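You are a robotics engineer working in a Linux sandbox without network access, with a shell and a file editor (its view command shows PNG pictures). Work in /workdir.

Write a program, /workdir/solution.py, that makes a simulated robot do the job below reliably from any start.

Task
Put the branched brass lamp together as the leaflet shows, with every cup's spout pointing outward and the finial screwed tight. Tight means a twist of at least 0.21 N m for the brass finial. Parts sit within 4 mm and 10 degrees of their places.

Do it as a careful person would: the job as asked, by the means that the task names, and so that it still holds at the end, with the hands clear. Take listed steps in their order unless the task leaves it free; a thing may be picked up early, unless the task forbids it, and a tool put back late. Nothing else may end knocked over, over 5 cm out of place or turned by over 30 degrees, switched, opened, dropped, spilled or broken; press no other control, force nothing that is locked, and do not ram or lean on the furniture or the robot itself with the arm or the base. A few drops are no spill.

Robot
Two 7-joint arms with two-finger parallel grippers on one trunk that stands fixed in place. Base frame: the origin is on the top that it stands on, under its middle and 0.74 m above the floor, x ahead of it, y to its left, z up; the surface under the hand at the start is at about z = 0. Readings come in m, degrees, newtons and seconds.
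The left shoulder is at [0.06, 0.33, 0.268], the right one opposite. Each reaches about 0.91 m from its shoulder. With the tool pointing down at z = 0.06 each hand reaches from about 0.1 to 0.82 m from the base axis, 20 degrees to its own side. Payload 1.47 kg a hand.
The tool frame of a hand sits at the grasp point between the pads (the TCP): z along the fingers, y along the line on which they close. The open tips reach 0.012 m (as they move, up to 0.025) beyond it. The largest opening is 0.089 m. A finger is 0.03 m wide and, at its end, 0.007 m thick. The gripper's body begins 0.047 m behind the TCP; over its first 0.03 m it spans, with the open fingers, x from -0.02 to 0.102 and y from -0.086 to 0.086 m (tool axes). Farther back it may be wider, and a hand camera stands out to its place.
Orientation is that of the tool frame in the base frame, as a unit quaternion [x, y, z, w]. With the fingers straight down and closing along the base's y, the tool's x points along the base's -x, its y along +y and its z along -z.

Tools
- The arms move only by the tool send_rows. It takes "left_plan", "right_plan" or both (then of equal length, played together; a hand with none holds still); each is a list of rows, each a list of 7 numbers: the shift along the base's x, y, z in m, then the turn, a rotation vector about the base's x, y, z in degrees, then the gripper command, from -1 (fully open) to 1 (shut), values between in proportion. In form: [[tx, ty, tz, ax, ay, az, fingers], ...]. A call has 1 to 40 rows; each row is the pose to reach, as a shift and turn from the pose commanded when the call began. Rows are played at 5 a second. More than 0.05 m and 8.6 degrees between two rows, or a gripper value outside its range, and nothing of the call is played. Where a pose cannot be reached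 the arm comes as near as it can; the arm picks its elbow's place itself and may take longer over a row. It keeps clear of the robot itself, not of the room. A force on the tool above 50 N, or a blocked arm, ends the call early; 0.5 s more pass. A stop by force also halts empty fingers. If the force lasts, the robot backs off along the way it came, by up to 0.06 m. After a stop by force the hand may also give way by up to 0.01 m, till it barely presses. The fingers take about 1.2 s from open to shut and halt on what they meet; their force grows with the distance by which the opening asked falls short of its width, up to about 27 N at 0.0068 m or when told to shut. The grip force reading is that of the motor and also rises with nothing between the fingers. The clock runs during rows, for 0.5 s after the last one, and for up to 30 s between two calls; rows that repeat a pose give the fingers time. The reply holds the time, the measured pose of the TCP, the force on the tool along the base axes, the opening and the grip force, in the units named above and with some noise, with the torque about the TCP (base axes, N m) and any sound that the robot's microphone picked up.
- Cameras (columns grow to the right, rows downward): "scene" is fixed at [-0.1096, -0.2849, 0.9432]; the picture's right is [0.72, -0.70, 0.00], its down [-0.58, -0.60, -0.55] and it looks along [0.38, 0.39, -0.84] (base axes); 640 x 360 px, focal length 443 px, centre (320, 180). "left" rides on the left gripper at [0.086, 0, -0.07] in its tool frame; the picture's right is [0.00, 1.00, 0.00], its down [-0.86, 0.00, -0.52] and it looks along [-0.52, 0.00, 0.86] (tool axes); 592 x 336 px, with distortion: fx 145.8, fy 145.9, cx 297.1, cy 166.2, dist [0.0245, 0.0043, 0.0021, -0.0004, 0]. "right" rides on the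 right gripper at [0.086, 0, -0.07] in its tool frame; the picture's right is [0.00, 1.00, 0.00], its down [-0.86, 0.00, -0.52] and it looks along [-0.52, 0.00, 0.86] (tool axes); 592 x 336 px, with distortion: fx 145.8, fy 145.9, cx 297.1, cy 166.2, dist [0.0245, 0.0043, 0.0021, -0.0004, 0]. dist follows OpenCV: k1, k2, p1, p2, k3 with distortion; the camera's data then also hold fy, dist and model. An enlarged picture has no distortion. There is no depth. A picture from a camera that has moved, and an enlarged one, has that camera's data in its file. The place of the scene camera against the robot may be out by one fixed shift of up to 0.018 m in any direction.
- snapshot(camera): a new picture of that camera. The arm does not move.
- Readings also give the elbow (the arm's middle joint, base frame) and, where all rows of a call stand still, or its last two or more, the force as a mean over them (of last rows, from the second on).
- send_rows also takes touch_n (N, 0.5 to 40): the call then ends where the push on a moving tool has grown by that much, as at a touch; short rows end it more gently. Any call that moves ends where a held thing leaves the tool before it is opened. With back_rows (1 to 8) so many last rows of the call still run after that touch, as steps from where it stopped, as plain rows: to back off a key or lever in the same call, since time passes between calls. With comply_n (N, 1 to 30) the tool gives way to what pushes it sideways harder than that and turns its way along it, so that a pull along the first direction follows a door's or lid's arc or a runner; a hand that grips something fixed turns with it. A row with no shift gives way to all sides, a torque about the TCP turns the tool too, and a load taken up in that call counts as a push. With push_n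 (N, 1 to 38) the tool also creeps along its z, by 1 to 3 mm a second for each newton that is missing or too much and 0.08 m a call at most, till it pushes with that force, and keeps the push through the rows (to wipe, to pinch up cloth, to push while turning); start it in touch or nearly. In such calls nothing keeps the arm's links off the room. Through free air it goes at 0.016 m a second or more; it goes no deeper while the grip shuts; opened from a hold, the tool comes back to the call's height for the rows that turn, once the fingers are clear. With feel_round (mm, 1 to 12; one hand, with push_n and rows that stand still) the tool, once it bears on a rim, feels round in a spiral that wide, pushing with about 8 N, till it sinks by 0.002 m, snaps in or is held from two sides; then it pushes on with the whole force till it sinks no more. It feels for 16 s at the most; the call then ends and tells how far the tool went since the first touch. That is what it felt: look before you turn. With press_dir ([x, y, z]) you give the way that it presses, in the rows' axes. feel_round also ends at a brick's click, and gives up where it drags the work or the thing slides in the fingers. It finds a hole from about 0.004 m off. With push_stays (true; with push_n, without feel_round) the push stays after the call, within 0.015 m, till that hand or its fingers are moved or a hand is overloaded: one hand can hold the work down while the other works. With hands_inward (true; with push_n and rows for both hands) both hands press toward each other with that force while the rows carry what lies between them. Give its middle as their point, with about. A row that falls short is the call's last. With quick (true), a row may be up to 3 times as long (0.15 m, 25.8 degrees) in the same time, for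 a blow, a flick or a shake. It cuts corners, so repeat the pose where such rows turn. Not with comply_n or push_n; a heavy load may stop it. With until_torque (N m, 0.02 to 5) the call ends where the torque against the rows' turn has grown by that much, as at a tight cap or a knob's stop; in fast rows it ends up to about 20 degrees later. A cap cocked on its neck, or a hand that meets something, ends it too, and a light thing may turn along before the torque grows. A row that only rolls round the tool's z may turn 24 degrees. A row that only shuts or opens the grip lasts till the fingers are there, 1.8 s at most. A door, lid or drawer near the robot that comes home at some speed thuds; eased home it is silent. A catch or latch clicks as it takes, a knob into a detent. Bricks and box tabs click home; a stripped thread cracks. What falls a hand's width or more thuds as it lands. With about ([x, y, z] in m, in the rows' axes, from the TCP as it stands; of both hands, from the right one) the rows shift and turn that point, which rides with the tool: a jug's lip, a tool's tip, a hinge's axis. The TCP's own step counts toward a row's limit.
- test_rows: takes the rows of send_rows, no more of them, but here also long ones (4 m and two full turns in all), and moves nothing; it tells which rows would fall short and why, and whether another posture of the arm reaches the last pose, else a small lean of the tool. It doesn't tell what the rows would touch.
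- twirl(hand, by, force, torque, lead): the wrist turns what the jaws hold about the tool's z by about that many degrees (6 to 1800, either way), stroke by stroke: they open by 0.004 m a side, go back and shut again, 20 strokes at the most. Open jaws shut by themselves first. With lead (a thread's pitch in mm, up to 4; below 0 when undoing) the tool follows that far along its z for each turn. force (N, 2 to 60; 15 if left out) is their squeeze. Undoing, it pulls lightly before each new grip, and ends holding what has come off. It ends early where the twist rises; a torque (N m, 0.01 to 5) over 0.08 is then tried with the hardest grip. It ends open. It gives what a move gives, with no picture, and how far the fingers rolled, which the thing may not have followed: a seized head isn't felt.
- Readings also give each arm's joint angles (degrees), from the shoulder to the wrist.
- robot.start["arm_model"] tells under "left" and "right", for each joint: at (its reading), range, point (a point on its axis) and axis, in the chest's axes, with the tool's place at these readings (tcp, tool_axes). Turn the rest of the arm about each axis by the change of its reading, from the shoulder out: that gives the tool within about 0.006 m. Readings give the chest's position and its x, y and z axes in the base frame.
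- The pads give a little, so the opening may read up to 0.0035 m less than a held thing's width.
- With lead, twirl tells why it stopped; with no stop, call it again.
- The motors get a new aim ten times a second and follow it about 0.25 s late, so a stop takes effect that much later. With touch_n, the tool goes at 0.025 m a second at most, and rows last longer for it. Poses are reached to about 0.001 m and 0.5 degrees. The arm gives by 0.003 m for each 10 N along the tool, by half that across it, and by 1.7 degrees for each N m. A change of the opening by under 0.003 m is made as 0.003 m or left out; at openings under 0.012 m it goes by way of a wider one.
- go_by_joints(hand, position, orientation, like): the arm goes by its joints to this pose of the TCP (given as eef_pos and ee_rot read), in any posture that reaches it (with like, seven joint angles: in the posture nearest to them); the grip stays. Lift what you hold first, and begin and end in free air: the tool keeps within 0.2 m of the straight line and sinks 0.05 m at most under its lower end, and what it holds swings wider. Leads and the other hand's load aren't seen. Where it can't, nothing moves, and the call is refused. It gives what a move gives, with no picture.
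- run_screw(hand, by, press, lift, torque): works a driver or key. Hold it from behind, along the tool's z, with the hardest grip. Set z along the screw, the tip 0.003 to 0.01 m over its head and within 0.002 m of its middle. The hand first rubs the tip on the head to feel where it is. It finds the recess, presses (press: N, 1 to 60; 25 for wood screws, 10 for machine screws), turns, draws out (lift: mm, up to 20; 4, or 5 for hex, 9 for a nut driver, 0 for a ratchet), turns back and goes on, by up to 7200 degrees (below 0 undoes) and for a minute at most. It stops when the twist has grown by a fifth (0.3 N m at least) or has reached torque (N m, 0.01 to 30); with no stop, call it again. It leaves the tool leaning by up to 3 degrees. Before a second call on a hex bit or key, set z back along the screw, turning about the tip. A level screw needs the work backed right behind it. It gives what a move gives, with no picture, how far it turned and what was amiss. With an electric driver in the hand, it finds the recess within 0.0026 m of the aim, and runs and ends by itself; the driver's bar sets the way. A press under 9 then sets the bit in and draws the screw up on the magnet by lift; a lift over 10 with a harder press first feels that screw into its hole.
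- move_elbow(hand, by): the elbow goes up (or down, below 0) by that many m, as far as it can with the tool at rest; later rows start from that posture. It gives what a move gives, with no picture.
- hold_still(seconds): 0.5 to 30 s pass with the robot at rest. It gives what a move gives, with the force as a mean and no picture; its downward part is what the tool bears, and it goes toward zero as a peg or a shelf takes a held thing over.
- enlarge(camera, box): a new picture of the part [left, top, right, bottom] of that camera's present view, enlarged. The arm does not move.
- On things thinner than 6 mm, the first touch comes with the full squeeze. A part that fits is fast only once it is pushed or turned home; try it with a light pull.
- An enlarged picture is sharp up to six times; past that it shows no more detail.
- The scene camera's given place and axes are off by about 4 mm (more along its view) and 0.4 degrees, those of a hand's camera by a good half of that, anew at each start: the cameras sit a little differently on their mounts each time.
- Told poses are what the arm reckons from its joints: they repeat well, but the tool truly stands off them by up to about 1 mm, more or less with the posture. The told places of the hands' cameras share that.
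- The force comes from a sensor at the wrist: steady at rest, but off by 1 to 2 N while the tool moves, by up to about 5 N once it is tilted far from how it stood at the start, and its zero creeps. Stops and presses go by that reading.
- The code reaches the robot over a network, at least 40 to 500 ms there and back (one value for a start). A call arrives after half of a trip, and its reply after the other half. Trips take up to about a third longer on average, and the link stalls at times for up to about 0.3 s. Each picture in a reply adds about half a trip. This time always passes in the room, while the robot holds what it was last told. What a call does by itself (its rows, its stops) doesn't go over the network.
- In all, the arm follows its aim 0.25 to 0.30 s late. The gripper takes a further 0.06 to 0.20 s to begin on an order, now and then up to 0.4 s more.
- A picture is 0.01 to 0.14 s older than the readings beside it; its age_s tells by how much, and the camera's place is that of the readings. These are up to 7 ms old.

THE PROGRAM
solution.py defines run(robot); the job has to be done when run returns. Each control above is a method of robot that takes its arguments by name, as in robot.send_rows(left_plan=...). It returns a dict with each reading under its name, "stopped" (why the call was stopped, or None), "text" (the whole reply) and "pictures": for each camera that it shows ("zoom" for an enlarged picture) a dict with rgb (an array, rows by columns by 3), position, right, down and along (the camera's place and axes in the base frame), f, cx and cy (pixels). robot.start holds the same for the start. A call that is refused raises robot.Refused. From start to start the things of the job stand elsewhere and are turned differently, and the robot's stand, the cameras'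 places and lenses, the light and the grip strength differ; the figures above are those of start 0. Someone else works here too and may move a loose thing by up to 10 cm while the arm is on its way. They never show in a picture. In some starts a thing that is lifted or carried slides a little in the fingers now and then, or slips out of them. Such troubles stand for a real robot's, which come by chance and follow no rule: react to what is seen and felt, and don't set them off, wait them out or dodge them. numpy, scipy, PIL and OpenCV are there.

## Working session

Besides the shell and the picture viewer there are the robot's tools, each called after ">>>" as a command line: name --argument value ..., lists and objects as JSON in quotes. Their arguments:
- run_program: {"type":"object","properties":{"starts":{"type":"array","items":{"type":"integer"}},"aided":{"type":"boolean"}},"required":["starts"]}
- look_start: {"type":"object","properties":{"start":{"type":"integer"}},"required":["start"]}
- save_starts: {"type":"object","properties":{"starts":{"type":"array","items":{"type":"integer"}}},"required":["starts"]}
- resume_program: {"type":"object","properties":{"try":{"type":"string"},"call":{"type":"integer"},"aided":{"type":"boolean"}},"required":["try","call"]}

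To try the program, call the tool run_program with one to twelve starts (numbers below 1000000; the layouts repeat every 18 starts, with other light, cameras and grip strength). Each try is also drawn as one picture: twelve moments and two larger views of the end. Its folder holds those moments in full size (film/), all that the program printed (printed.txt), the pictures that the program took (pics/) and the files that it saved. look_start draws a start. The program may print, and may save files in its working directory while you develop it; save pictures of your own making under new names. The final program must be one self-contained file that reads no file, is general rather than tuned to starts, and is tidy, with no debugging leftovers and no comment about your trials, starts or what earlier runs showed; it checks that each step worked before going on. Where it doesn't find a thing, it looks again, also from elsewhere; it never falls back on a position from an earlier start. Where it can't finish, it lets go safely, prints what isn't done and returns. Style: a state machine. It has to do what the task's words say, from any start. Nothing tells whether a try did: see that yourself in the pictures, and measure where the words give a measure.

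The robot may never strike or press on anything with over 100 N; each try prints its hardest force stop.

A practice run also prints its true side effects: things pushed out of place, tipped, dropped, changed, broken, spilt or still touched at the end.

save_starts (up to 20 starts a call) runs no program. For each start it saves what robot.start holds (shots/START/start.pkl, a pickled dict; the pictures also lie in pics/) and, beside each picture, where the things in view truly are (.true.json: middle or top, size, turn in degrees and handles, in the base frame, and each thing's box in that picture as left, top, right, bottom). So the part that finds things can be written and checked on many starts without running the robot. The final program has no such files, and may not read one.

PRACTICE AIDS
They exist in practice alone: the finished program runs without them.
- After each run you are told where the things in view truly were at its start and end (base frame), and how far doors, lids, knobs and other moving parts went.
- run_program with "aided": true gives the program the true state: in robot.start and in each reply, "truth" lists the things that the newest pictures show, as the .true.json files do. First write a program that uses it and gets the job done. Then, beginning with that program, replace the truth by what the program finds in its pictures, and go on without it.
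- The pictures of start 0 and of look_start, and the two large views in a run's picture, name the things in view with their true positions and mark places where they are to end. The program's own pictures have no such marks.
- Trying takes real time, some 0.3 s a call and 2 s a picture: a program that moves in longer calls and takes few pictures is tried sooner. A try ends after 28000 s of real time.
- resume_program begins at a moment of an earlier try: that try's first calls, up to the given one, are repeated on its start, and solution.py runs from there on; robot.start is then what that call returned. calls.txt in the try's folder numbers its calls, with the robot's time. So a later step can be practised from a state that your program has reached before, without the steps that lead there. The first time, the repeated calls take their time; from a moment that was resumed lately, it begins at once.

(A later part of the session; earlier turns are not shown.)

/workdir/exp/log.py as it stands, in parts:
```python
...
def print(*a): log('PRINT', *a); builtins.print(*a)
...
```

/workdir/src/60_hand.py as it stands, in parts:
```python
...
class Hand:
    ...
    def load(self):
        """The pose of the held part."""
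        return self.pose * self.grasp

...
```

```bash
cd /workdir; cat exp/e9.py; ls runs/018_start16 | head -30; grep -E '^ *[0-9]+\.[0-9] #' runs/018_start16/log.txt | grep -vE 'fit|regard' | cut -c1-170 | head -150
```

```text
_carry = Job.carry
_DROPPED = []
_RNG = []
def carry(self):
    hand = self.hand
    if not _RNG: _RNG.append(np.random.default_rng(int(1e4 * self.table.foot.pose.p[0]) + SEED))
    rng, n = _RNG[0], len(self.table.lamp)
    if n not in _DROPPED and hand.pose.p[2] < 0.16:
        _DROPPED.append(n)
        if rng.random() < SHARE.get(hand.held.kind, 1):
            up = rng.choice([0, rng.uniform(0.03, 0.2)])
            if up: hand.approach(hand.pose.shifted(up * UP))
            log('DROP', hand.held.kind.name, mm(hand.load.p))
            name = hand.held.kind.name
            hand.held = None
            hand.set_jaws(hand.width + 0.006)
            raise Trouble('dropped the ' + name)
    return _carry(self)
Job.carry = carry
SEED = 0
SHARE = {ARM: 0.7}
calls.txt
film
film.png
log.txt
pics
printed.txt
solution.py
start.pkl
states.pkl
v000.png
v001.png
v002.png
v003.png
v004.png
v005.png
v006.png
v007.png
v008.png
v009.png
v010.png
v011.png
v012.png
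v013.png
v014.png
v015.png
v016.png
v017.png
v018.png
v019.png
v020.png
  23.7 #13 STATE survey left None 0 cpu 0.3 
  83.4 #98    find 1.00 (0.95, 'hub') [449.1 347.1  13.8] tilt 0 yaw 31
  83.4 #98    find 1.00 (0.9, 'cup') [339.  309.7  20.2] tilt 0 yaw 2
  83.4 #98    find 0.99 (0.9, 'cup') [272.  312.7  20.2] tilt 0 yaw 1
  83.4 #98    find 0.98 (0.91, 'cup') [273.6 239.8  20.1] tilt 0 yaw 1
  83.4 #98    find 0.98 (0.93, 'ring') [343.5 241.8  11.2] tilt 0 yaw -0
  83.4 #98    find 0.96 (0.91, 'thick stem') [448.4 252.1  27.9] tilt 1 yaw -0
  83.4 #98    find 0.86 (0.91, 'slim stem') [447.1 437.   34. ] tilt 0 yaw -0
  83.4 #98    find 0.73 (0.79, 'cup') [ 255.5 -119.5   20.2] tilt 0 yaw 22
  83.4 #98    find 0.55 (0.88, 'dish') [ 421.9 -145.2   17. ] tilt 0 yaw 36
  83.4 #98    find 1.00 (0.91, 'bead') [ 437.1 -257.    10.2] tilt 0 yaw -0
  83.4 #98    find 0.99 (0.9, 'cup') [ 259.3 -196.9   20.4] tilt 0 yaw 0
  83.4 #98    find 0.99 (0.92, 'cup') [ 326.3 -162.    20.4] tilt 0 yaw 0
  83.4 #98    find 0.98 (0.92, 'cup') [ 259.2 -123.8   19.8] tilt 0 yaw 0
  83.4 #98    find 0.91 (0.81, 'finial') [ 437.5 -326.9   32.2] tilt 0 yaw 0
  83.4 #98    find 0.90 (0.88, 'arm') [154.7 459.1  17.9] tilt 7 yaw -58
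  83.4 #98    find 0.87 (0.88, 'arm') [203.1 287.3  17.1] tilt 7 yaw -70
  83.4 #98    find 0.81 (0.94, 'arm') [304.2 497.8  21.3] tilt 19 yaw 14
  83.4 #98    find 0.94 (0.92, 'arm') [ 375.4 -422.8   18.1] tilt 7 yaw 139
  83.4 #98    find 0.94 (0.92, 'arm') [ 185.6 -271.1   18.5] tilt 11 yaw -161
  83.4 #98    find 0.83 (0.92, 'arm') [ 264.1 -298.1   35.5] tilt 0 yaw -90
  83.4 #98 STATE choose left None 1 cpu 13.3 
  83.4 #98 STATE pick left thick stem 1 cpu 4.3 price 2.2 lean 40 az -75 q [ 30.  26.  -3. 120. -29.  66. -28.] at [448.4 252.1  29.2] tilt 1 hold 0
 130.3 #114 STATE carry left thick stem 1 cpu 0.4 
 130.3 #114 DROP thick stem [450.9 252.6  63. ]
 132.3 #115 PRINT carry: dropped the thick stem
 132.3 #115 STATE recover left thick stem 1 cpu 0.0 
 134.1 #116    call hold_still {'seconds': 1} [454.6 244.7  97.8] F [0.1, 0.7, -0.3] M [-0.04, 0.03, 0.03] w 0.048 |  
 138.9 #118 STATE survey left thick stem 1 cpu 0.0 
 193.0 #198    find 0.90 (0.88, 'thick stem') [449.1 251.9  27.2] tilt 0 yaw -0
 193.0 #198 STATE choose left thick stem 1 cpu 9.9 
 193.0 #198 STATE pick left thick stem 1 cpu 3.4 price 2.2 lean 40 az 60 q [ -9.  24.   4. 124.  34.  63.  30.] at [449.1 251.9  29.1] tilt 0 hold 0
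 233.1 #213 STATE carry left thick stem 1 cpu 0.4 
 238.0 #215 STATE thread left thick stem 1 cpu 0.2 price 1.1 lean 41 az -1 q [ 27.  26.   2. 112.  17.  80.  19.]
 247.1 #224    entry off [-0.3 -0.1 -7.9] [-0.2 -0.1 -0.3] short 0.1 F [ 1.2  0.4 -3.1] M [-0.04  0.06  0.04]
 257.3 #226    call send_rows {'touch_n': 3} [361.1  90.4  73.7] F [1.3, 0.5, -2.6] M [-0.02, 0.1, 0.02] w 0.0396 | row 5: TOUCH 
 258.4 #227    call send_rows {'touch_n': 3} [361.4  90.5  73.7] F [1.5, 0.4, -2.6] M [-0.02, 0.1, 0.02] w 0.0396 | row 2: TOUCH 
 258.4 #227    seated off [0.2 0.1 0.4] [-0.1  0.  -0.2] short 0.0 F [ 1.5  0.4 -2.6] M [-0.02  0.1   0.02]
 258.4 #227 STATE let_go left thick stem 1 cpu 0.2 
 261.9 #231 STATE choose left thick stem 2 cpu 0.1 
 261.9 #231 STATE pick left hub 2 cpu 5.1 price 4.8 lean 40 az -119 q [ 16.   9.  -4. 148. -78.  38. -36.] at [451.2 346.2  13.7] tilt 0 hold 0
 287.1 #243 STATE carry left hub 2 cpu 0.8 
 287.1 #243 DROP hub [452.3 346.8  62.9]
 288.7 #244 PRINT carry: dropped the hub
 288.7 #244 STATE recover left hub 2 cpu 0.0 
 290.4 #245    call hold_still {'seconds': 1} [451.  342.9  93.6] F [-0.3, 0.2, -0.1] M [0.0, -0.03, -0.05] w 0.0636 |  
 295.3 #247 STATE survey left hub 2 cpu 0.0 
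 350.3 #331    find 1.00 (0.95, 'hub') [450.3 346.   13.7] tilt 0 yaw 31
 350.3 #331 STATE choose left hub 2 cpu 8.6 
 350.3 #331 STATE pick left hub 2 cpu 5.1 price 5.4 lean 40 az 1 q [ -2.  35.  -0. 104.  -1.  81.  -1.] at [450.3 346.   14.1] tilt 0 hold 0
 388.7 #345 STATE carry left hub 2 cpu 0.4 
 393.9 #347 STATE thread left hub 2 cpu 0.2 price 2.0 lean 40 az -0 q [ 27.  19.   1. 113.  17.  84.  20.]
 404.0 #356    entry off [-0.1 -0.1 -7.6] [ 0.1 -0.1  0.2] short 0.4 F [ 1.   0.2 -3.3] M [-0.03  0.06  0.02]
 412.3 #358    call send_rows {'touch_n': 3} [355.3  90.5 118.8] F [1.3, 0.4, -2.6] M [0.0, 0.05, 0.0] w 0.058 | row 6: TOUCH 
 413.5 #359    call send_rows {'touch_n': 3} [355.2  90.5 118.8] F [1.3, 0.5, -3.2] M [-0.02, 0.02, 0.02] w 0.058 | row 2: TOUCH 
 413.5 #359    seated off [-0.3  0.1 -0. ] [ 0.1 -0.2  0.2] short 0.0 F [ 1.3  0.5 -3.2] M [-0.02  0.02  0.02]
 413.5 #359 STATE let_go left hub 2 cpu 0.2 
 417.0 #363 STATE choose left hub 3 cpu 0.1 
 417.0 #363 STATE pick left slim stem 3 cpu 3.3 price 1.5 lean 40 az -1 q [-10.  36.  -1.  98.  -7.  86.  -9.] at [448.8 437.   33.8] tilt 0 hold 0
 429.0 #368 PRINT pick: the slim stem is not where it was
 429.0 #368 STATE survey left slim stem 3 cpu 0.4 
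 488.2 #453    find 0.88 (0.86, 'slim stem') [451.1 365.6  33.5] tilt 0 yaw -0
 488.2 #453 STATE choose left slim stem 3 cpu 8.7 
 488.2 #453 STATE pick left slim stem 3 cpu 3.0 price 1.5 lean 40 az 45 q [-18.  30.   2. 108.  17.  79.  20.] at [451.1 365.6  34.1] tilt 0 hold 0
 526.0 #467 STATE carry left slim stem 3 cpu 0.4 
 528.7 #468 DROP slim stem [452.9 365.3 245.6]
 530.4 #469 PRINT carry: dropped the slim stem
 530.4 #469 STATE recover left slim stem 3 cpu 0.0 
 532.1 #470    call hold_still {'seconds': 1} [465.1 375.5 297.9] F [1.0, -0.5, 1.0] M [0.13, 0.02, -0.11] w 0.0364 |  
 536.8 #472 STATE survey left slim stem 3 cpu 0.0 
 590.0 #553    find 0.93 (0.95, 'slim stem') [435.6 412.   17.6] tilt 85 yaw 118
 590.0 #553 STATE choose left slim stem 3 cpu 10.2 
 590.0 #553 STATE pick left slim stem 3 cpu 0.5 price 2.6 lean -35 az -58 q [ -32.    9.    3.  146.   61.   40. -139.] at [436.7 411.9  19. ] tilt 85 hold 0
 624.3 #566 STATE carry left slim stem 3 cpu 0.3 
 632.0 #569 STATE thread left slim stem 3 cpu 0.2 price 0.8 lean 49 az 15 q [ 20.  20.   1. 108.  26.  94.  28.]
 641.3 #578    entry off [ 0.1 -0.1 -7. ] [-0.1  0.1  0. ] short 1.0 F [ 1.  -0.5 -1.4] M [ 0.07 -0.03 -0.09]
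 648.7 #580    call send_rows {'touch_n': 3} [369.1  94.2 159.7] F [1.0, -0.6, 0.5] M [0.1, 0.02, -0.08] w 0.0316 | row 5: TOUCH 
 649.9 #581    call send_rows {'touch_n': 3} [369.1  94.2 159.7] F [0.9, -0.3, 0.8] M [0.07, 0.02, -0.05] w 0.0316 | row 2: TOUCH 
 649.9 #581    seated off [ 0.2 -0.3  0.4] [-0.1  0.1  0. ] short 0.0 F [ 0.9 -0.3  0.8] M [ 0.07  0.02 -0.05]
 649.9 #581 STATE let_go left slim stem 3 cpu 0.2 
 653.2 #584 STATE choose left slim stem 4 cpu 0.1 
 653.2 #584 STATE pick left arm 4 cpu 0.8 price 2.5 lean 21 az 17 q [ 20. -19.  -1. 169.   8.  52.  29.] at [204.3 286.6  19.4] tilt 7 hold 0
 671.5 #595 STATE carry left arm 4 cpu 0.5 
 673.8 #596 DROP arm [193.5 320.3 195.8]
 675.5 #597 PRINT carry: dropped the arm
 675.5 #597 STATE recover left arm 4 cpu 0.0 
 677.2 #598    call hold_still {'seconds': 1} [218.6 243.3 228.5] F [0.2, -0.1, 0.6] M [0.01, -0.04, -0.01] w 0.0283 |  
 681.9 #600 STATE survey left arm 4 cpu 0.0 
 734.4 #684    find 0.91 (0.95, 'arm') [203.8 260.8  10.6] tilt 102 yaw -59
 734.4 #684 STATE choose left arm 4 cpu 9.9 
 734.4 #684 STATE pick right arm 4 cpu 0.2 price 1.1 lean 21 az 0 q [ -1. -16.   0. 162.  -0.  54.  -1.] at [ 263.8 -298.8   33.9] tilt 1 hold 0
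 759.2 #693 STATE carry right arm 4 cpu 0.3 
 764.0 #695 STATE plug right arm 4 cpu 0.1 price 0.1 lean 21 az 0 q [ 40.  11.   1. 116.  14.  69.  34.]
 775.6 #710    call send_rows {'touch_n': 2.5} [355.5  -4.9 162.7] F [-0.3, -0.1, -1.1] M [0.0, -0.02, 0.01] w 0.0227 | row 4: TOUCH 
 777.4 #711    entry off [ 0.4 -0.2 -8.6] [ 0.1 -0.1 -0.2] short -0.6 F [ 0.  -0.2 -0.9] M [ 0.01  0.   -0.01]
 779.1 #712    call send_rows {'touch_n': 3} [355.9  -5.3 148.4] F [-0.3, -0.2, 0.1] M [0.08, -0.02, -0.01] w 0.0227 | row 5: TOUCH 
 780.3 #713    seated off [ 0.5 -0.3  0.4] [ 0.3 -0.  -0.1] short 0.0 F [-0.6 -0.9  2.3] M [0.16 0.01 0.04]
 780.3 #713 STATE let_go right arm 4 cpu 0.5 
 783.6 #716 STATE choose right arm 5 cpu 0.1 
 783.6 #716 STATE pick left arm 5 cpu 1.3 price 0.5 lean 19 az 111 q [-40.  14.   1. 133.  12.  59.  60.] at [304.  497.7  24.4] tilt 19 hold 0
 811.8 #729 STATE carry left arm 5 cpu 0.3 
 819.7 #733 STATE plug left arm 5 cpu 0.1 price 0.2 lean 20 az -61 q [ 55.   1.   0. 127.  -2.  72.  -4.]
 831.4 #748    entry off [-0.2 -0.5 -8.3] [ 0.1 -0.1  0.1] short -0.4 F [ 0.2  0.1 -0.4] M [-0.05 -0.01 -0.01]
 833.3 #749    call send_rows {'touch_n': 3} [272.   38.6 150.3] F [-0.3, 0.0, 0.7] M [-0.02, -0.04, 0.01] w 0.0224 | row 6: TOUCH 
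 834.6 #750    seated off [ 0.3 -0.4  0.7] [ 0.3 -0.4  0.1] short 0.0 F [-0.5  0.   2.7] M [ 0.1  -0.12  0.02]
 834.6 #750 STATE let_go left arm 5 cpu 0.5 
 838.0 #753 STATE choose left arm 6 cpu 0.1 
 838.0 #753 STATE pick left arm 6 cpu 1.4 price 3.4 lean 20 az 35 q [-33. -22.   1. 172.  -8.  50.   8.] at [154.5 459.1  19.7] tilt 7 hold 0
 857.6 #764 STATE carry left arm 6 cpu 0.4 
 857.6 #764 DROP arm [138.5 488.4  74.7]
 859.1 #765 PRINT carry: dropped the arm
 859.1 #765 STATE recover left arm 6 cpu 0.0 
 860.9 #766    call hold_still {'seconds': 1} [193.2 426.8 102.7] F [0.9, -0.2, 0.3] M [0.02, 0.09, -0.03] w 0.0279 |  
 865.8 #768 STATE survey left arm 6 cpu 0.0 
 920.3 #852    find 0.94 (0.95, 'arm') [150.7 433.4   9.4] tilt 89 yaw -58
 920.3 #852 STATE choose left arm 6 cpu 9.3 
 920.3 #852 STATE pick right arm 6 cpu 1.2 price 1.5 lean 10 az 48 q [-10. -10.   1. 164. -27.  28. -33.] at [ 375.3 -423.    19.7] tilt 8 hold 0
 945.4 #861 STATE carry right arm 6 cpu 0.2 
 952.4 #864 STATE plug right arm 6 cpu 0.1 price 0.1 lean 10 az 0 q [56. 32.  2. 85.  8. 68. 54.]
 962.5 #877    call send_rows {'touch_n': 2.5} [353.9 185.9 164.1] F [-0.4, 0.0, -1.2] M [0.05, -0.05, 0.02] w 0.0227 | row 4: TOUCH 
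 963.8 #878    call send_rows {'touch_n': 2.5} [353.8 186.5 163.2] F [-0.3, 0.0, -0.8] M [0.06, -0.05, 0.02] w 0.0227 | row 3: TOUCH 
 963.8 #878    entry off [ 0.4  0.4 -0.6] [-0.3  0.   0.2] short 6.9 F [-0.3  0.  -0.8] M [ 0.06 -0.05  0.02]
 970.9 #879    call send_rows {'push_n': 8, 'feel_round': 3, 'press_dir': [0, 0, -1]} [354.9 193.1 136.7] F [-0.9, -0.3, 2.2] M [0.08, 0.0, -0.03] w 0.0227 | row 2: it sa
 970.9 #879    round off [  0.1   2.3 -16.2] [-8.2  0.9 -0.4] short 6.9 F [-0.9 -0.3  2.2] M [ 0.08  0.   -0.03]
 970.9 #879    seated off [ 0.1  2.3 -1.2] [-8.2  0.9 -0.4] short 0.0 F [-0.9 -0.3  2.2] M [ 0.08  0.   -0.03]
 970.9 #879 STATE let_go right arm 6 cpu 0.4 
 974.2 #882 STATE choose right arm 7 cpu 0.1 
 974.2 #882 STATE pick right arm 7 cpu 4.5 price 6.2 lean 44 az 69 q [ 64. -10.   1. 169. -18.  65.   5.] at [ 185.9 -271.1   21.2] tilt 11 hold 0
 990.4 #888 PRINT pick: the right hand fell short of its goal
 990.4 #888 STATE recover right arm 7 cpu 0.7 
 992.1 #889    call hold_still {'seconds': 1} [ 139.7 -273.7  294.4] F [-0.4, -0.2, -0.1] M [0.03, -0.03, 0.06] w 0.0341 |  
 997.0 #891 STATE survey right arm 7 cpu 0.0 
1050.3 #974 STATE choose right arm 7 cpu 7.9 
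1050.3 #974 STATE pick right arm 7 cpu 2.4 price 6.3 lean 29 az 18 q [ 23. -14.  -0. 166.   2.  58.   3.] at [ 185.9 -271.2   21.2] tilt 11 hold 1
1085.9 #989 STATE carry right arm 7 cpu 0.3 
1088.1 #990 DROP arm [ 226.  -256.2  196.9]
1089.2 #991 PRINT carry: dropped the arm
1089.2 #991 STATE recover right arm 7 cpu 0.0 
1091.0 #992    call hold_still {'seconds': 1} [ 202.7 -263.4  224.8] F [-0.6, 0.0, -0.3] M [0.02, -0.05, 0.03] w 0.0137 |  
1095.6 #994 STATE survey right arm 7 cpu 0.0 
1150.4 #1075    find 0.81 (0.92, 'arm') [ 195.3 -205.6   11.1] tilt 70 yaw 156
1150.4 #1075 STATE choose right arm 7 cpu 10.9 
1150.4 #1075 STATE pick right arm 7 cpu 13.7 price 4.6 lean 18 az 37 q [66. 41.  4. 91. 16. 60. 24.] at [204.9 260.5  11.4] tilt 102 hold 0
1203.0 #1091 STATE carry right arm 7 cpu 0.7 
1203.0 #1091 STATE set_down right arm 7 cpu 0.0 
1203.0 #1091 PRINT set_down: there is no free way for the right hand
1203.0 #1091 STATE recover right arm 7 cpu 6.7 
1211.9 #1092    call hold_still {'seconds': 1} [215.2 210.5  94.4] F [-0.4, -0.1, -1.0] M [-0.01, -0.04, 0.01] w 0.0237 |  
1215.4 #1099 STATE set_down right arm 7 cpu 0.2 
1232.6 #1109    call send_rows {'touch_n': 1.5} [174.9  29.5  34.2] F [-0.5, -0.1, 0.2] M [0.08, -0.07, 0.06] w 0.0237 | row 7: TOUCH 
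```

```bash
cd /workdir; cat exp/log.py; cat exp/state.py; cat t25.py
```

```text
import builtins, pickle, time
np.set_printoptions(precision=4, suppress=True, linewidth=200)
_LOG = open('log.txt', 'w')
_VIEWS, _LINK, _STATES, _CALLS = [], [], [], [0]
STOP = lambda job, state: False
def log(*a): builtins.print(('%6.1f #%d' % (_LINK[0].readings['time'], _CALLS[0])) if _LINK else '', *a, file=_LOG, flush=True)
def print(*a): log('PRINT', *a); builtins.print(*a)
def mm(v): return np.round(np.asarray(v) * 1e3, 1)
def rv(R): return np.round(Rotation.from_matrix(R).as_rotvec(degrees=True), 1)
_call = Link.__call__; _LAST = ['left']
def _logged_call(self, control, **k):
    if not _LINK: _LINK.append(self)
    _CALLS[0] += 1
    r = _call(self, control, **k)
    h = k.get('hand') or ('left' if 'left_plan' in k else 'right' if 'right_plan' in k else _LAST[0]); _LAST[0] = h
    if r.get('stopped') or 'push_n' in k or control in ('twirl', 'hold_still') or 'sound' in r:
        log('   call', control, {a: b for a, b in k.items() if 'plan' not in a and a not in ('like', 'position', 'orientation')}, mm(r[h + '_eef_pos']), 'F', r[h + '_ft_force'], 'M', r[h + '_moment'], 'w', r[h + '_width'],
            '|', (r.get('stopped') or '').replace('the force on the tool changed by as much as was asked', 'TOUCH').split('; the commanded')[0].replace('stopped in ', '').replace(' (left hand)', '').replace(' (right hand)', ''),
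            {a: b for a, b in r.items() if not a.startswith(('left', 'right', 'chest', 'stopped')) and a not in ('text', 'stopped', 'time', 'pictures', 'truth')} or '')
    return r
Link.__call__ = _logged_call
_look = Hand.look
def _logged_look(self, points, *a, **k):
    v = _look(self, points, *a, **k)
    n = len(_VIEWS); v.number = n
    cv2.imwrite('v%03d.png' % n, v.rgb[:, :, ::-1])
    _VIEWS.append(dict(f=v.f, centre=v.centre, tool=(v.tool.p, v.tool.R), mount=(self.mount.p, self.mount.R), hand=self.name, width=self.width,
                       held=self.held and (self.held.kind.name, _P(self.grasp)), fits=[],
                       time=self.link.readings['time'], truth=self.link.readings.get('truth'), joints=self.joints))
    return v
Hand.look = _logged_look
class _Stop(Exception): pass
_CPU = [time.process_time()]
def TRACE(what, *a):
    if what == 'state':
        job, state = a
        if not _STATES: pickle.dump({k: v for k, v in job.hand.link.readings.items()}, open('start.pkl', 'wb'))
        _STATES.append((_CALLS[0], dump_state(job, state.__name__)))
        pickle.dump(_STATES, open('states.pkl', 'wb')); pickle.dump(_VIEWS, open('views.pkl', 'wb'))
        extra = ''
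        if state.__name__ in ('pick', 'thread', 'plug') and job.stance:
            s = job.stance; extra = 'price %.1f lean %.0f az %.0f q %s' % (s.price, np.degrees(np.arcsin(-s.pose.R[2, 0])), s.pose.yaw, np.round(s.joints))
        if state.__name__ == 'pick': extra += ' at %s tilt %.0f hold %d' % (mm(job.thing.middle), job.thing.pose.tilt, job.thing.kind.holds.index(s.hold))
        log('STATE', state.__name__, job.hand.name, job.thing and job.thing.kind.name, len(job.table.lamp), 'cpu %.1f' % (time.process_time() - _CPU[0]), extra); _CPU[0] = time.process_time()
        if STOP(job, state.__name__): raise _Stop
    elif what == 'measure':
        thing, views, r = a
        for v in views: _VIEWS[v.number]['fits'].append((_NAMES[thing.kind], _P(r.pose)))
        m = thing.kind.shape.middle
        log('   fit', thing.kind.name, [v.number for v in views], 'found %.2f n %d' % (r.found, r.count), mm(r.pose(m)), 'moved', mm(r.pose(m) - thing.pose(m)), rv(r.pose.R @ thing.pose.R.T))
    elif what == 'regard':
        h, v, r = a
        _VIEWS[v.number]['fits'].append((h.held.kind.name, _P(r.pose)))
        g = v.tool.inv() * r.pose; k = h.held.kind
        log('   regard', k.name, v.number, 'found %.2f n %d' % (r.found, r.count), 'grip', mm(g(h.hold.point)), 'moved', mm(g(h.hold.point) - h.grasp(h.hold.point)), rv(g.R @ h.grasp.R.T), 'w', mm(h.width))
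    elif what == 'find':
        best = max(a[1], default=(0, ''))
        if best[0] > 0.6: log('   find %.2f' % a[0], best, mm(a[2].middle), 'tilt %.0f yaw %.0f' % (a[2].pose.tilt, a[2].pose.yaw))
    elif what in ('entry', 'round', 'seated'):
        job, place, short = a; h = job.hand
        log('  ', what, 'off', mm(h.load.p - place.p), rv(h.load.R @ place.R.T), 'short', mm(short), 'F', h.read('ft_force'), 'M', h.read('moment'))
    else: log('  ', what, *a)
_run = run
RESUME = None
def run(robot):
    try:
        if RESUME:
            import base64
            calls, start, state = pickle.loads(base64.b64decode(RESUME))
            class R:
                def __getattr__(self, k): return getattr(robot, k)
            r = R(); r.start = {**start, **{k: v for k, v in robot.start.items() if k != 'pictures'}}
            _CALLS[0] = calls
            job = Job(r); job.run(load_state(job, state))
        else: _run(robot)
    except _Stop: pass
    finally: pickle.dump(_VIEWS, open('views.pkl', 'wb'))


KINDS = {k.name: k for k in [FOOT, *LEAFLET_ORDER, HOLDER, LEAFLET, WALL, POST, PEDESTAL, ROD_TIP]}
KINDS.update({'tray0': TRAYS[0], 'tray1': TRAYS[1]})
_NAMES = {v: k for k, v in KINDS.items()}
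def _P(p): return None if p is None else (p.p.tolist(), p.R.tolist())
_HOLDS = [h for k in dict.fromkeys(LEAFLET_ORDER) for h in k.holds]
def _H(h): return h and _HOLDS.index(h)
def dump_state(job, state):
    T = job.table
    every = list(dict.fromkeys(T.things + [t for t in [job.thing] + [h.held for h in job.arms.hands] if t]))
    ix = lambda t: None if t is None else every.index(t)
    plain = lambda o: {k: v for k, v in vars(o).items() if isinstance(v, (int, float, bool, str))}
    return dict(state=state, every=[(_NAMES[t.kind], _P(t.pose)) for t in every], things=[ix(t) for t in T.things], lamp=[ix(t) for t in T.lamp],
                thing=ix(job.thing), hand=job.arms.hands.index(job.hand), job=plain(job),
                stance=job.stance and (_P(job.stance.pose), job.stance.joints.tolist(), float(job.stance.price), _H(job.stance.hold)),
                hands=[dict(mount=_P(h.mount), bias=h.bias.tolist(), opening=h.opening, held=ix(h.held), grasp=_P(h.grasp), hold=_H(h.hold), joints=h.joints.tolist()) for h in job.arms.hands])
def load_state(job, d):
    every = [Thing(KINDS[k], Pose(*p)) for k, p in d['every']]
    at = lambda i: None if i is None else every[i]
    job.table.things = [every[i] for i in d['things'] if every[i].kind is not HOLDER]; job.table.lamp = [every[i] for i in d['lamp']]
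    job.thing = at(d['thing']); job.hand = job.arms.hands[d['hand']]; vars(job).update(d['job'])
    job.stance = d['stance'] and Stance(Pose(*d['stance'][0]), np.array(d['stance'][1]), d['stance'][2], 0)
    if job.stance and len(d['stance']) > 3 and d['stance'][3] is not None: job.stance.hold = _HOLDS[d['stance'][3]]
    for h, e in zip(job.arms.hands, d['hands']):
        h.hold = _HOLDS[e['hold']] if e.get('hold') is not None else (every[e['held']].kind.holds[0] if e['held'] is not None else None)
        h.mount = Pose(*e['mount']); h.bias = np.array(e['bias']); h.opening = e['opening']; h.held = at(e['held']); h.grasp = e['grasp'] and Pose(*e['grasp'])
    return getattr(job, d['state'])
from dev import *
from scipy.optimize import minimize
from collections import Counter
LAY=[('016',0),('011',1),('011',2),('011',3),('011',4),('016',5),('011',6),('016',7),('011',8),('013',9),('013',10),('016',11),('016',12),('013',13),('013',14),('016',15)]
def first(run,s):
    st=pickle.load(open(rundir(run,s)+'/states.pkl','rb'))
    job,_=offline(run,s,[i for i,(c,d) in enumerate(st) if d['state']=='choose'][0])
    for t in job.table.loose(*LEAFLET_ORDER): job.table.ground(t)
    return job
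def com(k):
    c=k.shape.points[k.shape.faces]; v=np.linalg.det(c); return (c.sum(1)/4*v[:,None]).sum(0)/v.sum()
FINE={}
def fine(k):
    if k not in FINE: FINE[k]=k.shape.cloud(.0012 if k in LEAFLET_ORDER else .002)
    return FINE[k]
def field(T,without):
    H=np.zeros((500,900))
    for t in T.things:
        if t is without or t.kind in (WALL,): continue
        p=t.pose(fine(t.kind)); p=p[p[:,2]<.08]; c=np.round((p[:,:2]-[-.1,-.9])/.002).astype(int); ok=np.all((c>=0)&(c<H.shape),1)
        np.maximum.at(H,tuple(c[ok].T),p[ok,2])
    return cv2.morphologyEx(H,cv2.MORPH_CLOSE,np.ones((3,3),np.uint8))
def settle(H,k,xy,R):
    P=fine(k)-com(k)
    def z(R):
        q=P@R.T; c=np.round((q[:,:2]+xy-[-.1,-.9])/.002).astype(int); return (H[c[:,0],c[:,1]]-q[:,2]).max()
    cur=z(R)
    for step in (2,1,.4):
        for _ in range(90):
            tr=[turn(towards(a),step)@R for a in range(0,360,20)]; zs=[z(r) for r in tr]
            if min(zs)>cur-2e-5*step: break
            cur=min(zs); R=tr[int(np.argmin(zs))]
    return Pose(np.r_[xy,cur]-R@com(k),R)
def desc(s): return 'p%.1f lean %3.0f az %4.0f q %s'%(s.price,np.degrees(np.arcsin(-s.pose.R[2,0])),s.pose.yaw,np.round(s.joints).astype(int))
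def fit_next(job,rng,log):
    T=job.table; n0=len(T.lamp); moves=0
    while len(T.lamp)==n0 and moves<7:
        t0=time.time()
        try: state=job.choose()
        except Trouble as e: log.append('  NO WAY'); return -1
        if state==job.push:
            h,t,st=job.hand,job.thing,job.stance; d=st.place.p-st.pose.p; was=mm(t.middle).astype(int); moves+=1; h.failed.append(st.pose)
            t.pose=settle(field(T,t),t.kind,t.pose(com(t.kind))[:2]+PUSH*unit(d)[:2],turn(np.cross(UP,d),20)@t.pose.R); T.ground(t)
            log.append('  PUSH %s %s %.0fs %s way %.0f tip %s %s -> %s tilt %.0f'%(t.kind.name,h.name,time.time()-t0,was,heading(d),mm(st.pose(tip_reach(0)*UP)),desc(st),mm(t.middle).astype(int),t.pose.tilt)); continue
        h,t,st=job.hand,job.thing,job.stance; k=t.kind; g=st.pose.inv()*t.pose; T.things.remove(t); hold=st.hold; t1=time.time()
        pl=k is job.to_do[0] and plan_placing(job.arms.space(h),hold,g,T.places(k),k.lean+6,least=.0004); where='lamp'; was=(mm(t.middle).astype(int),round(t.pose.tilt),round(t.pose.yaw))
        if not pl:
            h.held,h.hold,h.grasp=t,hold,g; put(h,st.joints)
            try: pl=job.plan_setting_down(); where='tilt %.0f'%pl.place.tilt
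            except Trouble: pl=None
            h.held=None
            moves+=1
        if not pl: log.append('  NO PLACE'); return -2
        t.pose=pl.pose*g; T.things.append(t); job.patience=24
        if where=='lamp': T.lamp.append(t)
        else:
            t.pose=settle(field(T,t),k,t.pose(com(k))[:2],t.pose.R); t.pose=t.pose.turned(turn(rng.normal(size=3),1),t.middle).shifted(rng.normal(size=3)*.0006); T.ground(t)
        log.append(' '.join(str(x) for x in ('  %-10s %-5s %4.1fs'%(k.name,h.name,t1-t0),*was,desc(st),'h%d'%k.holds.index(hold),mm(g(hold.point)),'->',where,mm(t.middle).astype(int) if where!='lamp' else '',desc(pl))))
    return moves if len(T.lamp)>n0 else -3
def stage(job,kind,rng):
    T=job.table; idx=[i for i,k in enumerate(LEAFLET_ORDER) if k is kind]; n=rng.choice(idx)
    for k in LEAFLET_ORDER[:n]:
        ts=T.loose(k); t=ts[rng.integers(len(ts))] if ts else Thing(k,Pose())
        if not ts: T.things.append(t)
        pl=T.places(k); t.pose=pl[rng.integers(len(pl))]; T.lamp.append(t)
    ts=T.loose(kind); t=ts[rng.integers(len(ts))]
    for o in ts:
        if o is not t: T.things.remove(o)
    return t
def case(kind,seed):
    rng=np.random.default_rng(seed); job=first(*LAY[rng.integers(len(LAY))]); T=job.table
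    if not T.loose(kind): return None,None
    t=stage(job,kind,rng); H=field(T,t)
    while True:
        if kind is ARM:
            tray=T.of(*TRAYS)[rng.integers(2)]; side=np.sign(tray.pose.p[1]); xy=tray.pose(np.array([rng.uniform(-.2,.2),side*rng.uniform(-.17,.2),0]))[:2]
            R=turn(UP,rng.uniform(0,360))@turn(EX,rng.choice([0,0,90,-90,90,-90,180]))
        else:
            xy=t.middle[:2]+rng.normal(size=2)*.025; R=Rotation.random(random_state=int(rng.integers(1e6))).as_matrix()
        t.pose=settle(H,kind,xy,R)
        others=[o for o in T.things if o is not t and o.kind not in TRAYS]
        if cKDTree(np.vstack([o.points for o in others])).query(t.points)[0].min()>.003 and t.points[:,2].max()<.075 and (t.points[:,2]-T.floor(t.points)).min()<.004: break
    t.pose=t.pose.turned(turn(rng.normal(size=3),1),t.middle).shifted(rng.normal(size=3)*.0008); T.ground(t)
    return job,rng
if __name__=='__main__':
    kind=KINDS[sys.argv[1]]; C=Counter()
    for seed in eval(sys.argv[2]):
        job,rng=case(kind,seed)
        if not job: continue
        t=job.table.loose(kind)[0]; head=('seed',seed,mm(t.middle).astype(int),'tilt',round(t.pose.tilt),'yaw',round(t.pose.yaw)); log=[]
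        r=fit_next(job,rng,log); C[r]+=1
        if r<0 or r>3 or any('PUSH' in l for l in log) or len(sys.argv)>3: print(*head,'->',r); print('\n'.join(log),flush=True)
    print(kind.name,sorted(C.items()))
```

```bash
cd /workdir; for s in 16 2; do echo == $s; grep -E '^ *[0-9]+\.[0-9] #' runs/018_start$s/log.txt | grep -E 'DROP|sound|PRINT.*put|STATE push|thud' | cut -c1-260; done; grep -o "'sound[^}]*" runs/0*/log.txt | sort | uniq -c | sort -rn | head -20; head -5 runs/018_start16/calls.txt
```

```text
== 16
 130.3 #114 DROP thick stem [450.9 252.6  63. ]
 287.1 #243 DROP hub [452.3 346.8  62.9]
 528.7 #468 DROP slim stem [452.9 365.3 245.6]
 673.8 #596 DROP arm [193.5 320.3 195.8]
 857.6 #764 DROP arm [138.5 488.4  74.7]
1088.1 #990 DROP arm [ 226.  -256.2  196.9]
1350.1 #1188 DROP arm [133.4 477.8  65.8]
1484.5 #1306 PRINT the arm is not where it was put
1722.6 #1495 DROP cup [ 251.7 -195.8  137.8]
1862.0 #1626 DROP cup [271.2 237.8 232.8]
2000.2 #1753 DROP cup [ 251.9 -120.6   63. ]
2158.7 #1886 DROP cup [ 321.9 -162.2   64.6]
2319.8 #2023 DROP cup [ 247.5 -195.1   74.8]
2606.2 #2271 DROP cup [ 255.  -130.9   80.3]
2757.3 #2390 PRINT the cup is not where it was put
2812.9 #2470 STATE push left cup 14 cpu 16.5 
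3072.5 #2622 PRINT the cup is not where it was put
3240.6 #2771 STATE push left cup 15 cpu 18.9 
3345.2 #2869 STATE push left cup 15 cpu 17.7 
3594.1 #3000 DROP cup [ 205.2 -119.1  115.7]
3729.5 #3109 PRINT the cup is not where it was put
3896.2 #3244 DROP ring [344.9 238.8 135. ]
4054.4 #3378 DROP dish [ 400.6 -138.5   64. ]
4198.0 #3515 DROP bead [ 422.1 -242.5   62.8]
4338.3 #3643 DROP finial [ 424.4 -310.3   62.9]
4715.8 #3857 PRINT The lamp is put together and its finial is tight.
== 2
 107.6 #112 DROP thick stem [435.9 271.   63.6]
 242.8 #242 DROP hub [438.2 365.6  63.5]
 370.0 #371 DROP slim stem [437.7 454.8  63.7]
 533.8 #545 DROP arm [350.3 391.6 124.1]
 909.4 #889 DROP cup [255.2 261.2  62.9]
1024.3 #1015 DROP cup [253.6 335.2  62.3]
1178.5 #1172 DROP cup [ 253.3 -121.4   62.9]
1388.6 #1401 DROP cup [ 320.2 -160.1   62.5]
1512.5 #1528 DROP cup [ 317.1 -165.   122.4]
1620.3 #1644 PRINT the cup is not where it was put
1806.7 #1797 DROP cup [ 345.7 -112.3   95.1]
2020.2 #1963 DROP ring [330.3 260.4  62.7]
2185.7 #2125 DROP dish [ 421.5 -150.9  204.4]
2340.3 #2289 DROP bead [ 436.6 -255.7   63.1]
2454.7 #2417 DROP finial [ 436.  -323.7  177.4]
3380.8 #3229 PRINT The lamp is put together and its finial is tight.
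1 1.5 s send_rows
2 2.6 s send_rows
3 4.2 s send_rows
4 5.3 s send_rows
5 6.5 s send_rows
```

```bash
cd /workdir; ls shots | head -30; python3 - <<'E'
import json,glob
f=sorted(glob.glob('shots/0/pics/*scene*.true.json'))[0]
d=json.load(open(f))
print(type(d)); 
for t in (d if isinstance(d,list) else d.get('things',d)): print(str(t)[:230])
E
```

```text
0
1
10
11
12
13
14
15
16
17
2
3
4
5
6
7
8
9
<class 'dict'>
{'name': 'brass lamp foot', 'centre': [0.304, 0.119, 0.118], 'size': [0.148, 0.148, 0.236], 'yaw': -111.0, 'tilt': 0, 'foot_top_z': [0.0, 0.236], 'box': [294, 135, 354, 223]}
{'name': 'thick brass stem', 'centre': [0.435, 0.32, 0.029], 'size': [0.042, 0.04, 0.05], 'yaw': -90.0, 'tilt': 0, 'foot_top_z': [0.004, 0.054], 'box': [299, 105, 315, 127]}
{'name': 'brass hub', 'centre': [0.438, 0.415, 0.014], 'size': [0.058, 0.058, 0.02], 'yaw': -90.0, 'tilt': 0, 'foot_top_z': [0.004, 0.024], 'box': [274, 91, 295, 110]}
{'name': 'slim brass stem', 'centre': [0.438, 0.505, 0.034], 'size': [0.032, 0.03, 0.06], 'yaw': -90.0, 'tilt': 0, 'foot_top_z': [0.004, 0.064], 'box': [257, 68, 269, 90]}
{'name': 'wide brass ring', 'centre': [0.33, 0.312, 0.011], 'size': [0.042, 0.04, 0.014], 'yaw': -90.0, 'tilt': 0, 'foot_top_z': [0.004, 0.018], 'box': [272, 136, 288, 150]}
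{'name': 'brass oil dish', 'centre': [0.422, -0.1, 0.016], 'size': [0.1, 0.105, 0.024], 'yaw': -90.0, 'tilt': 0, 'foot_top_z': [0.004, 0.028], 'box': [403, 200, 444, 240]}
{'name': 'small brass bead', 'centre': [0.438, -0.205, 0.012], 'size': [0.029, 0.028, 0.016], 'yaw': -90.0, 'tilt': 0, 'foot_top_z': [0.004, 0.02]}
{'name': 'oil cup', 'centre': [0.26, -0.145, 0.02], 'size': [0.05, 0.042, 0.032], 'yaw': 0.0, 'tilt': 0, 'foot_top_z': [0.004, 0.036], 'box': [385, 269, 404, 289]}
{'name': 'lamp arm', 'centre': [0.44, -0.018, 0.018], 'size': [0.092, 0.024, 0.046], 'yaw': 178.0, 'tilt': 7, 'foot_top_z': [-0.01, 0.047], 'box': [389, 180, 417, 206]}
{'name': 'oil cup', 'centre': [0.26, -0.072, 0.02], 'size': [0.05, 0.042, 0.032], 'yaw': 0.0, 'tilt': 0, 'foot_top_z': [0.004, 0.036], 'box': [360, 246, 379, 265]}
{'name': 'lamp arm', 'centre': [0.337, -0.279, 0.035], 'size': [0.092, 0.024, 0.046], 'yaw': 84.0, 'tilt': 2, 'foot_top_z': [0.01, 0.059]}
{'name': 'oil cup', 'centre': [0.327, -0.11, 0.02], 'size': [0.05, 0.042, 0.032], 'yaw': 0.0, 'tilt': 0, 'foot_top_z': [0.004, 0.036], 'box': [393, 238, 412, 257]}
{'name': 'lamp arm', 'centre': [0.458, 0.229, 0.018], 'size': [0.092, 0.024, 0.046], 'yaw': -109.0, 'tilt': 7, 'foot_top_z': [-0.01, 0.047], 'box': [328, 118, 348, 146]}
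{'name': 'oil cup', 'centre': [0.26, 0.385, 0.02], 'size': [0.05, 0.042, 0.032], 'yaw': 0.0, 'tilt': 0, 'foot_top_z': [0.004, 0.036], 'box': [231, 131, 248, 145]}
{'name': 'lamp arm', 'centre': [0.348, 0.614, 0.009], 'size': [0.092, 0.024, 0.046], 'yaw': -39.0, 'tilt': 90, 'foot_top_z': [-0.007, 0.025], 'box': [201, 72, 232, 90]}
{'name': 'oil cup', 'centre': [0.26, 0.312, 0.02], 'size': [0.05, 0.042, 0.032], 'yaw': 0.0, 'tilt': 0, 'foot_top_z': [0.004, 0.036], 'box': [249, 147, 266, 162]}
```

```bash
cd /workdir; grep -E '^ *[0-9]+\.[0-9] #' runs/018_start2/log.txt | awk '$1>2440 && $1<3100' | grep -vE 'fit|regard' | cut -c1-190 | head -90
```

```text
2452.8 #2416 STATE carry right finial 19 cpu 0.2 
2454.7 #2417 DROP finial [ 436.  -323.7  177.4]
2456.3 #2418 PRINT carry: dropped the finial
2456.3 #2418 STATE recover right finial 19 cpu 0.0 
2457.9 #2419    call hold_still {'seconds': 1} [ 437.4 -324.9  210.4] F [-0.9, 0.6, 0.0] M [-0.12, -0.16, 0.02] w 0.0372 |  
2462.4 #2421 STATE survey right finial 19 cpu 0.0 
2503.0 #2504    find 0.94 (0.7, 'finial') [ 432.7 -284.7   33.2] tilt 0 yaw -0
2503.0 #2504    find 0.94 (0.7, 'finial') [ 432.7 -284.7   33.2] tilt 0 yaw -0
2503.0 #2504 STATE choose right finial 19 cpu 6.4 
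2503.0 #2504 STATE pick right finial 19 cpu 0.1 price 0.9 lean -0 az -30 q [  7.   5.   0. 149.   0.  26.  37.] at [ 432.7 -284.7   35.7] tilt 0 hold 0
2522.6 #2512 STATE choose right finial 19 cpu 0.3 
2522.6 #2512 STATE pick right finial 19 cpu 0.1 price 0.4 lean 9 az -30 q [  7.  11.  -0. 138.  -0.  43.  37.] at [ 435.2 -284.3   37. ] tilt 11 hold 0
2527.5 #2518 STATE choose right finial 19 cpu 0.3 
2527.5 #2518 STATE pick right finial 19 cpu 0.1 price 0.4 lean 20 az -29 q [  2.  16.   1. 130.  10.  52.  25.] at [ 438.5 -286.5   37.5] tilt 20 hold 0
2537.8 #2527 PRINT pick: the fingers missed the finial
2537.8 #2527 STATE recover right finial 19 cpu 0.2 
2539.4 #2528    call hold_still {'seconds': 1} [ 442.2 -288.5   39.3] F [-0.4, -0.2, 0.6] M [0.0, -0.12, -0.01] w 0.0352 |  
2544.1 #2530 STATE survey right finial 19 cpu 0.0 
2584.8 #2610    find 0.70 (0.61, 'finial') [ 433.3 -279.1   30.6] tilt 0 yaw 0
2584.8 #2610    find 0.70 (0.61, 'finial') [ 433.3 -279.1   30.6] tilt 0 yaw 0
2584.8 #2610    find 0.93 (0.9, 'finial') [ 430.2 -268.8   13.6] tilt 111 yaw -77
2584.8 #2610 STATE choose right finial 19 cpu 7.3 
2584.8 #2610 STATE pick right finial 19 cpu 1.4 price 1.1 lean 20 az 106 q [ 19.   7.  -3. 145. -37.  34. -59.] at [ 429.7 -267.6   16.3] tilt 110 hold 0
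2616.7 #2625 STATE carry right finial 19 cpu 0.4 
2616.7 #2625 STATE set_down right finial 19 cpu 0.0 
2626.6 #2635    call send_rows {'touch_n': 1.5} [ 566.  -302.3   30.6] F [-1.0, 0.5, -2.1] M [-0.08, -0.18, 0.01] w 0.0312 | row 9: TOUCH 
2627.7 #2636    call send_rows {'touch_n': 1.5} [ 566.2 -302.3   30.7] F [-1.0, 0.6, -1.9] M [-0.1, -0.18, 0.02] w 0.0312 | row 2: TOUCH 
2630.7 #2639 STATE choose right finial 19 cpu 0.8 
2630.7 #2639 STATE pick right finial 19 cpu 1.4 price 0.6 lean -1 az -60 q [  4.  25.  -0. 121.  -2.  34.  64.] at [ 573.3 -315.5   13.2] tilt 89 hold 0
2641.5 #2647 STATE carry right finial 19 cpu 0.2 
2641.5 #2647 STATE set_down right finial 19 cpu 0.0 
2648.8 #2657    call send_rows {'touch_n': 1.5} [ 565.6 -382.7   31.5] F [-0.8, 0.4, -1.8] M [-0.05, -0.14, 0.01] w 0.0312 | row 8: TOUCH 
2649.9 #2658    call send_rows {'touch_n': 1.5} [ 565.8 -382.8   31.5] F [-0.9, 0.5, -2.2] M [-0.07, -0.16, 0.01] w 0.0312 | row 2: TOUCH 
2652.7 #2661 STATE choose right finial 19 cpu 0.8 
2652.7 #2661 STATE pick right finial 19 cpu 1.3 price 1.4 lean 4 az -60 q [-11.  25.   2. 121.  10.  33.  42.] at [ 576.3 -400.8   10.9] tilt 94 hold 0
2663.7 #2669 STATE carry right finial 19 cpu 0.3 
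2663.7 #2669 STATE set_down right finial 19 cpu 0.0 
2673.7 #2679    call send_rows {'touch_n': 1.5} [ 544.5 -499.5   34. ] F [-0.8, 0.3, -2.1] M [-0.07, -0.14, -0.01] w 0.0315 | row 9: TOUCH 
2674.8 #2680    call send_rows {'touch_n': 1.5} [ 544.8 -499.6   34.1] F [-1.0, 0.4, -1.9] M [-0.1, -0.17, -0.02] w 0.0315 | row 2: TOUCH 
2677.8 #2683 STATE choose right finial 19 cpu 0.8 
2677.8 #2683 STATE pick right finial 19 cpu 1.3 price 0.8 lean -2 az 60 q [-20.  26.   1. 118.   3.  35. -82.] at [ 554.6 -485.5   12.7] tilt 88 hold 0
2689.1 #2692 STATE carry right finial 19 cpu 0.2 
2689.1 #2692 STATE set_down right finial 19 cpu 0.0 
2697.2 #2702    call send_rows {'touch_n': 1.5} [ 530.8 -522.8   31.8] F [-1.4, 0.8, -0.3] M [-0.12, -0.17, 0.01] w 0.0312 | row 8: TOUCH 
2698.4 #2703    call send_rows {'touch_n': 1.5} [ 530.4 -522.7   31.8] F [-0.8, 0.5, -1.9] M [-0.09, -0.13, 0.01] w 0.0312 | row 2: TOUCH 
2701.6 #2706 STATE choose right finial 19 cpu 0.7 
2701.6 #2706 STATE pick right finial 19 cpu 1.1 price 0.8 lean -2 az 30 q [-23.  25.   0. 121.   2.  33. -54.] at [ 543.2 -515.1   12.6] tilt 88 hold 0
2712.8 #2714    call send_rows {} [ 530.3 -523.    91.1] F [-1.0, 0.4, -0.4] M [-0.07, -0.18, 0.01] w 0.0 | row 7: the held thing left the tool 
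2712.8 #2714 PRINT pick: the finial slipped
2712.8 #2714 STATE recover right finial 19 cpu 0.2 
2714.5 #2715    call hold_still {'seconds': 1} [ 530.3 -523.    91.1] F [-0.7, 0.4, -0.6] M [-0.08, -0.14, 0.0] w 0.0 |  
2719.5 #2717 STATE survey right finial 19 cpu 0.0 
2758.6 #2796    find 0.93 (0.9, 'finial') [ 563.3 -660.4    9.8] tilt 109 yaw -162
2758.6 #2796 STATE choose right finial 19 cpu 6.6 
2758.6 #2796 STATE pick right finial 19 cpu 0.7 price 0.5 lean 10 az 16 q [-30.  42.  -2.  89.  -7.  56. -43.] at [ 563.4 -661.    12. ] tilt 110 hold 0
2784.7 #2809 STATE carry right finial 19 cpu 0.2 
2784.7 #2809 STATE set_down right finial 19 cpu 0.0 
2794.3 #2819    call send_rows {'touch_n': 1.5} [ 544.6 -487.3   30.3] F [-0.7, 0.4, -2.2] M [-0.08, -0.14, 0.03] w 0.0315 | row 8: TOUCH 
2795.4 #2820    call send_rows {'touch_n': 1.5} [ 544.7 -487.3   30.4] F [-0.7, 0.7, -1.8] M [-0.11, -0.14, 0.03] w 0.0315 | row 2: TOUCH 
2798.2 #2823 STATE choose right finial 19 cpu 0.7 
2798.2 #2823 STATE pick right finial 19 cpu 0.8 price 4.7 lean -57 az 90 q [ -44.   53.    7.   82.   36.   87. -144.] at [ 544.2 -510.5   12.3] tilt 87 hold 0
2807.9 #2829 STATE choose right finial 19 cpu 0.2 
2807.9 #2829 STATE pick right finial 19 cpu 1.4 price 2.4 lean 32 az -93 q [-35.  38.   5.  98.  26.  65.  46.] at [ 545.2 -511.    21.1] tilt 72 hold 0
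2817.5 #2836 STATE choose right finial 19 cpu 0.2 
2817.5 #2836 STATE pick right finial 19 cpu 1.7 price 1.9 lean 33 az -95 q [-36.  36.   6. 103.  30.  61.  44.] at [ 542.8 -508.4   23.8] tilt 63 hold 0
2831.6 #2847 STATE carry right finial 19 cpu 0.5 
2831.6 #2847 STATE set_down right finial 19 cpu 0.0 
2846.0 #2871    call send_rows {'touch_n': 1.5} [ 535.2 -452.1   34. ] F [-0.6, 0.2, -1.8] M [-0.07, -0.11, 0.02] w 0.0325 | row 9: TOUCH 
2847.1 #2872    call send_rows {'touch_n': 1.5} [ 535.3 -452.1   34.1] F [-0.6, 0.3, -1.6] M [-0.07, -0.12, 0.02] w 0.0325 | row 2: TOUCH 
2850.1 #2875 STATE choose right finial 19 cpu 2.5 
2850.1 #2875 STATE pick right finial 19 cpu 1.1 price 0.7 lean -1 az 30 q [-15.  22.   0. 125.   1.  32. -46.] at [ 543.3 -444.2   12.8] tilt 89 hold 0
2861.9 #2884 STATE carry right finial 19 cpu 0.2 
2861.9 #2884 STATE set_down right finial 19 cpu 0.0 
2870.9 #2894    call send_rows {'touch_n': 1.5} [ 566.6 -351.5   31.8] F [-0.7, 0.6, -1.9] M [-0.1, -0.14, 0.01] w 0.0315 | row 8: TOUCH 
2872.0 #2895    call send_rows {'touch_n': 1.5} [ 566.7 -351.5   31.9] F [-0.5, 0.7, -2.0] M [-0.12, -0.11, 0.01] w 0.0315 | row 2: TOUCH 
2875.2 #2898 STATE choose right finial 19 cpu 0.7 
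2875.2 #2898 STATE pick right finial 19 cpu 1.2 price 0.6 lean -1 az -60 q [ -2.  24.  -0. 121.  -2.  33.  59.] at [ 574.  -364.1   13.3] tilt 89 hold 0
2886.7 #2907 STATE carry right finial 19 cpu 0.2 
2886.7 #2907 STATE set_down right finial 19 cpu 0.0 
2893.9 #2917    call send_rows {'touch_n': 1.5} [ 566.2 -380.7   31.2] F [-0.7, 0.8, -1.9] M [-0.12, -0.13, 0.01] w 0.0315 | row 9: TOUCH 
2895.1 #2918    call send_rows {'touch_n': 1.5} [ 566.3 -381.5   31.4] F [-0.5, 0.8, -1.9] M [-0.14, -0.11, 0.01] w 0.0315 | row 3: TOUCH 
2898.1 #2921 STATE choose right finial 19 cpu 0.7 
2898.1 #2921 STATE pick right finial 19 cpu 1.2 price 0.6 lean -1 az -60 q [ -5.  25.  -0. 120.  -2.  34.  56.] at [ 573.4 -394.6   13.3] tilt 89 hold 0
2909.5 #2930 STATE carry right finial 19 cpu 0.2 
2909.5 #2930 STATE set_down right finial 19 cpu 0.0 
2916.9 #2940    call send_rows {'touch_n': 1.5} [ 553.5 -480.6   31.9] F [-0.6, 0.6, -1.9] M [-0.1, -0.12, 0.02] w 0.0315 | row 8: TOUCH 
2918.0 #2941    call send_rows {'touch_n': 1.5} [ 553.7 -480.6   31.9] F [-0.7, 0.7, -1.9] M [-0.11, -0.14, 0.02] w 0.0315 | row 2: TOUCH 
2921.2 #2944 STATE choose right finial 19 cpu 0.8 
2921.2 #2944 STATE pick right finial 19 cpu 1.2 price 1.3 lean 8 az -90 q [-21.  29.   2. 111.   8.  45.  64.] at [ 553.3 -501.1    9.6] tilt 98 hold 0
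2932.0 #2952 STATE carry right finial 19 cpu 0.2 
```

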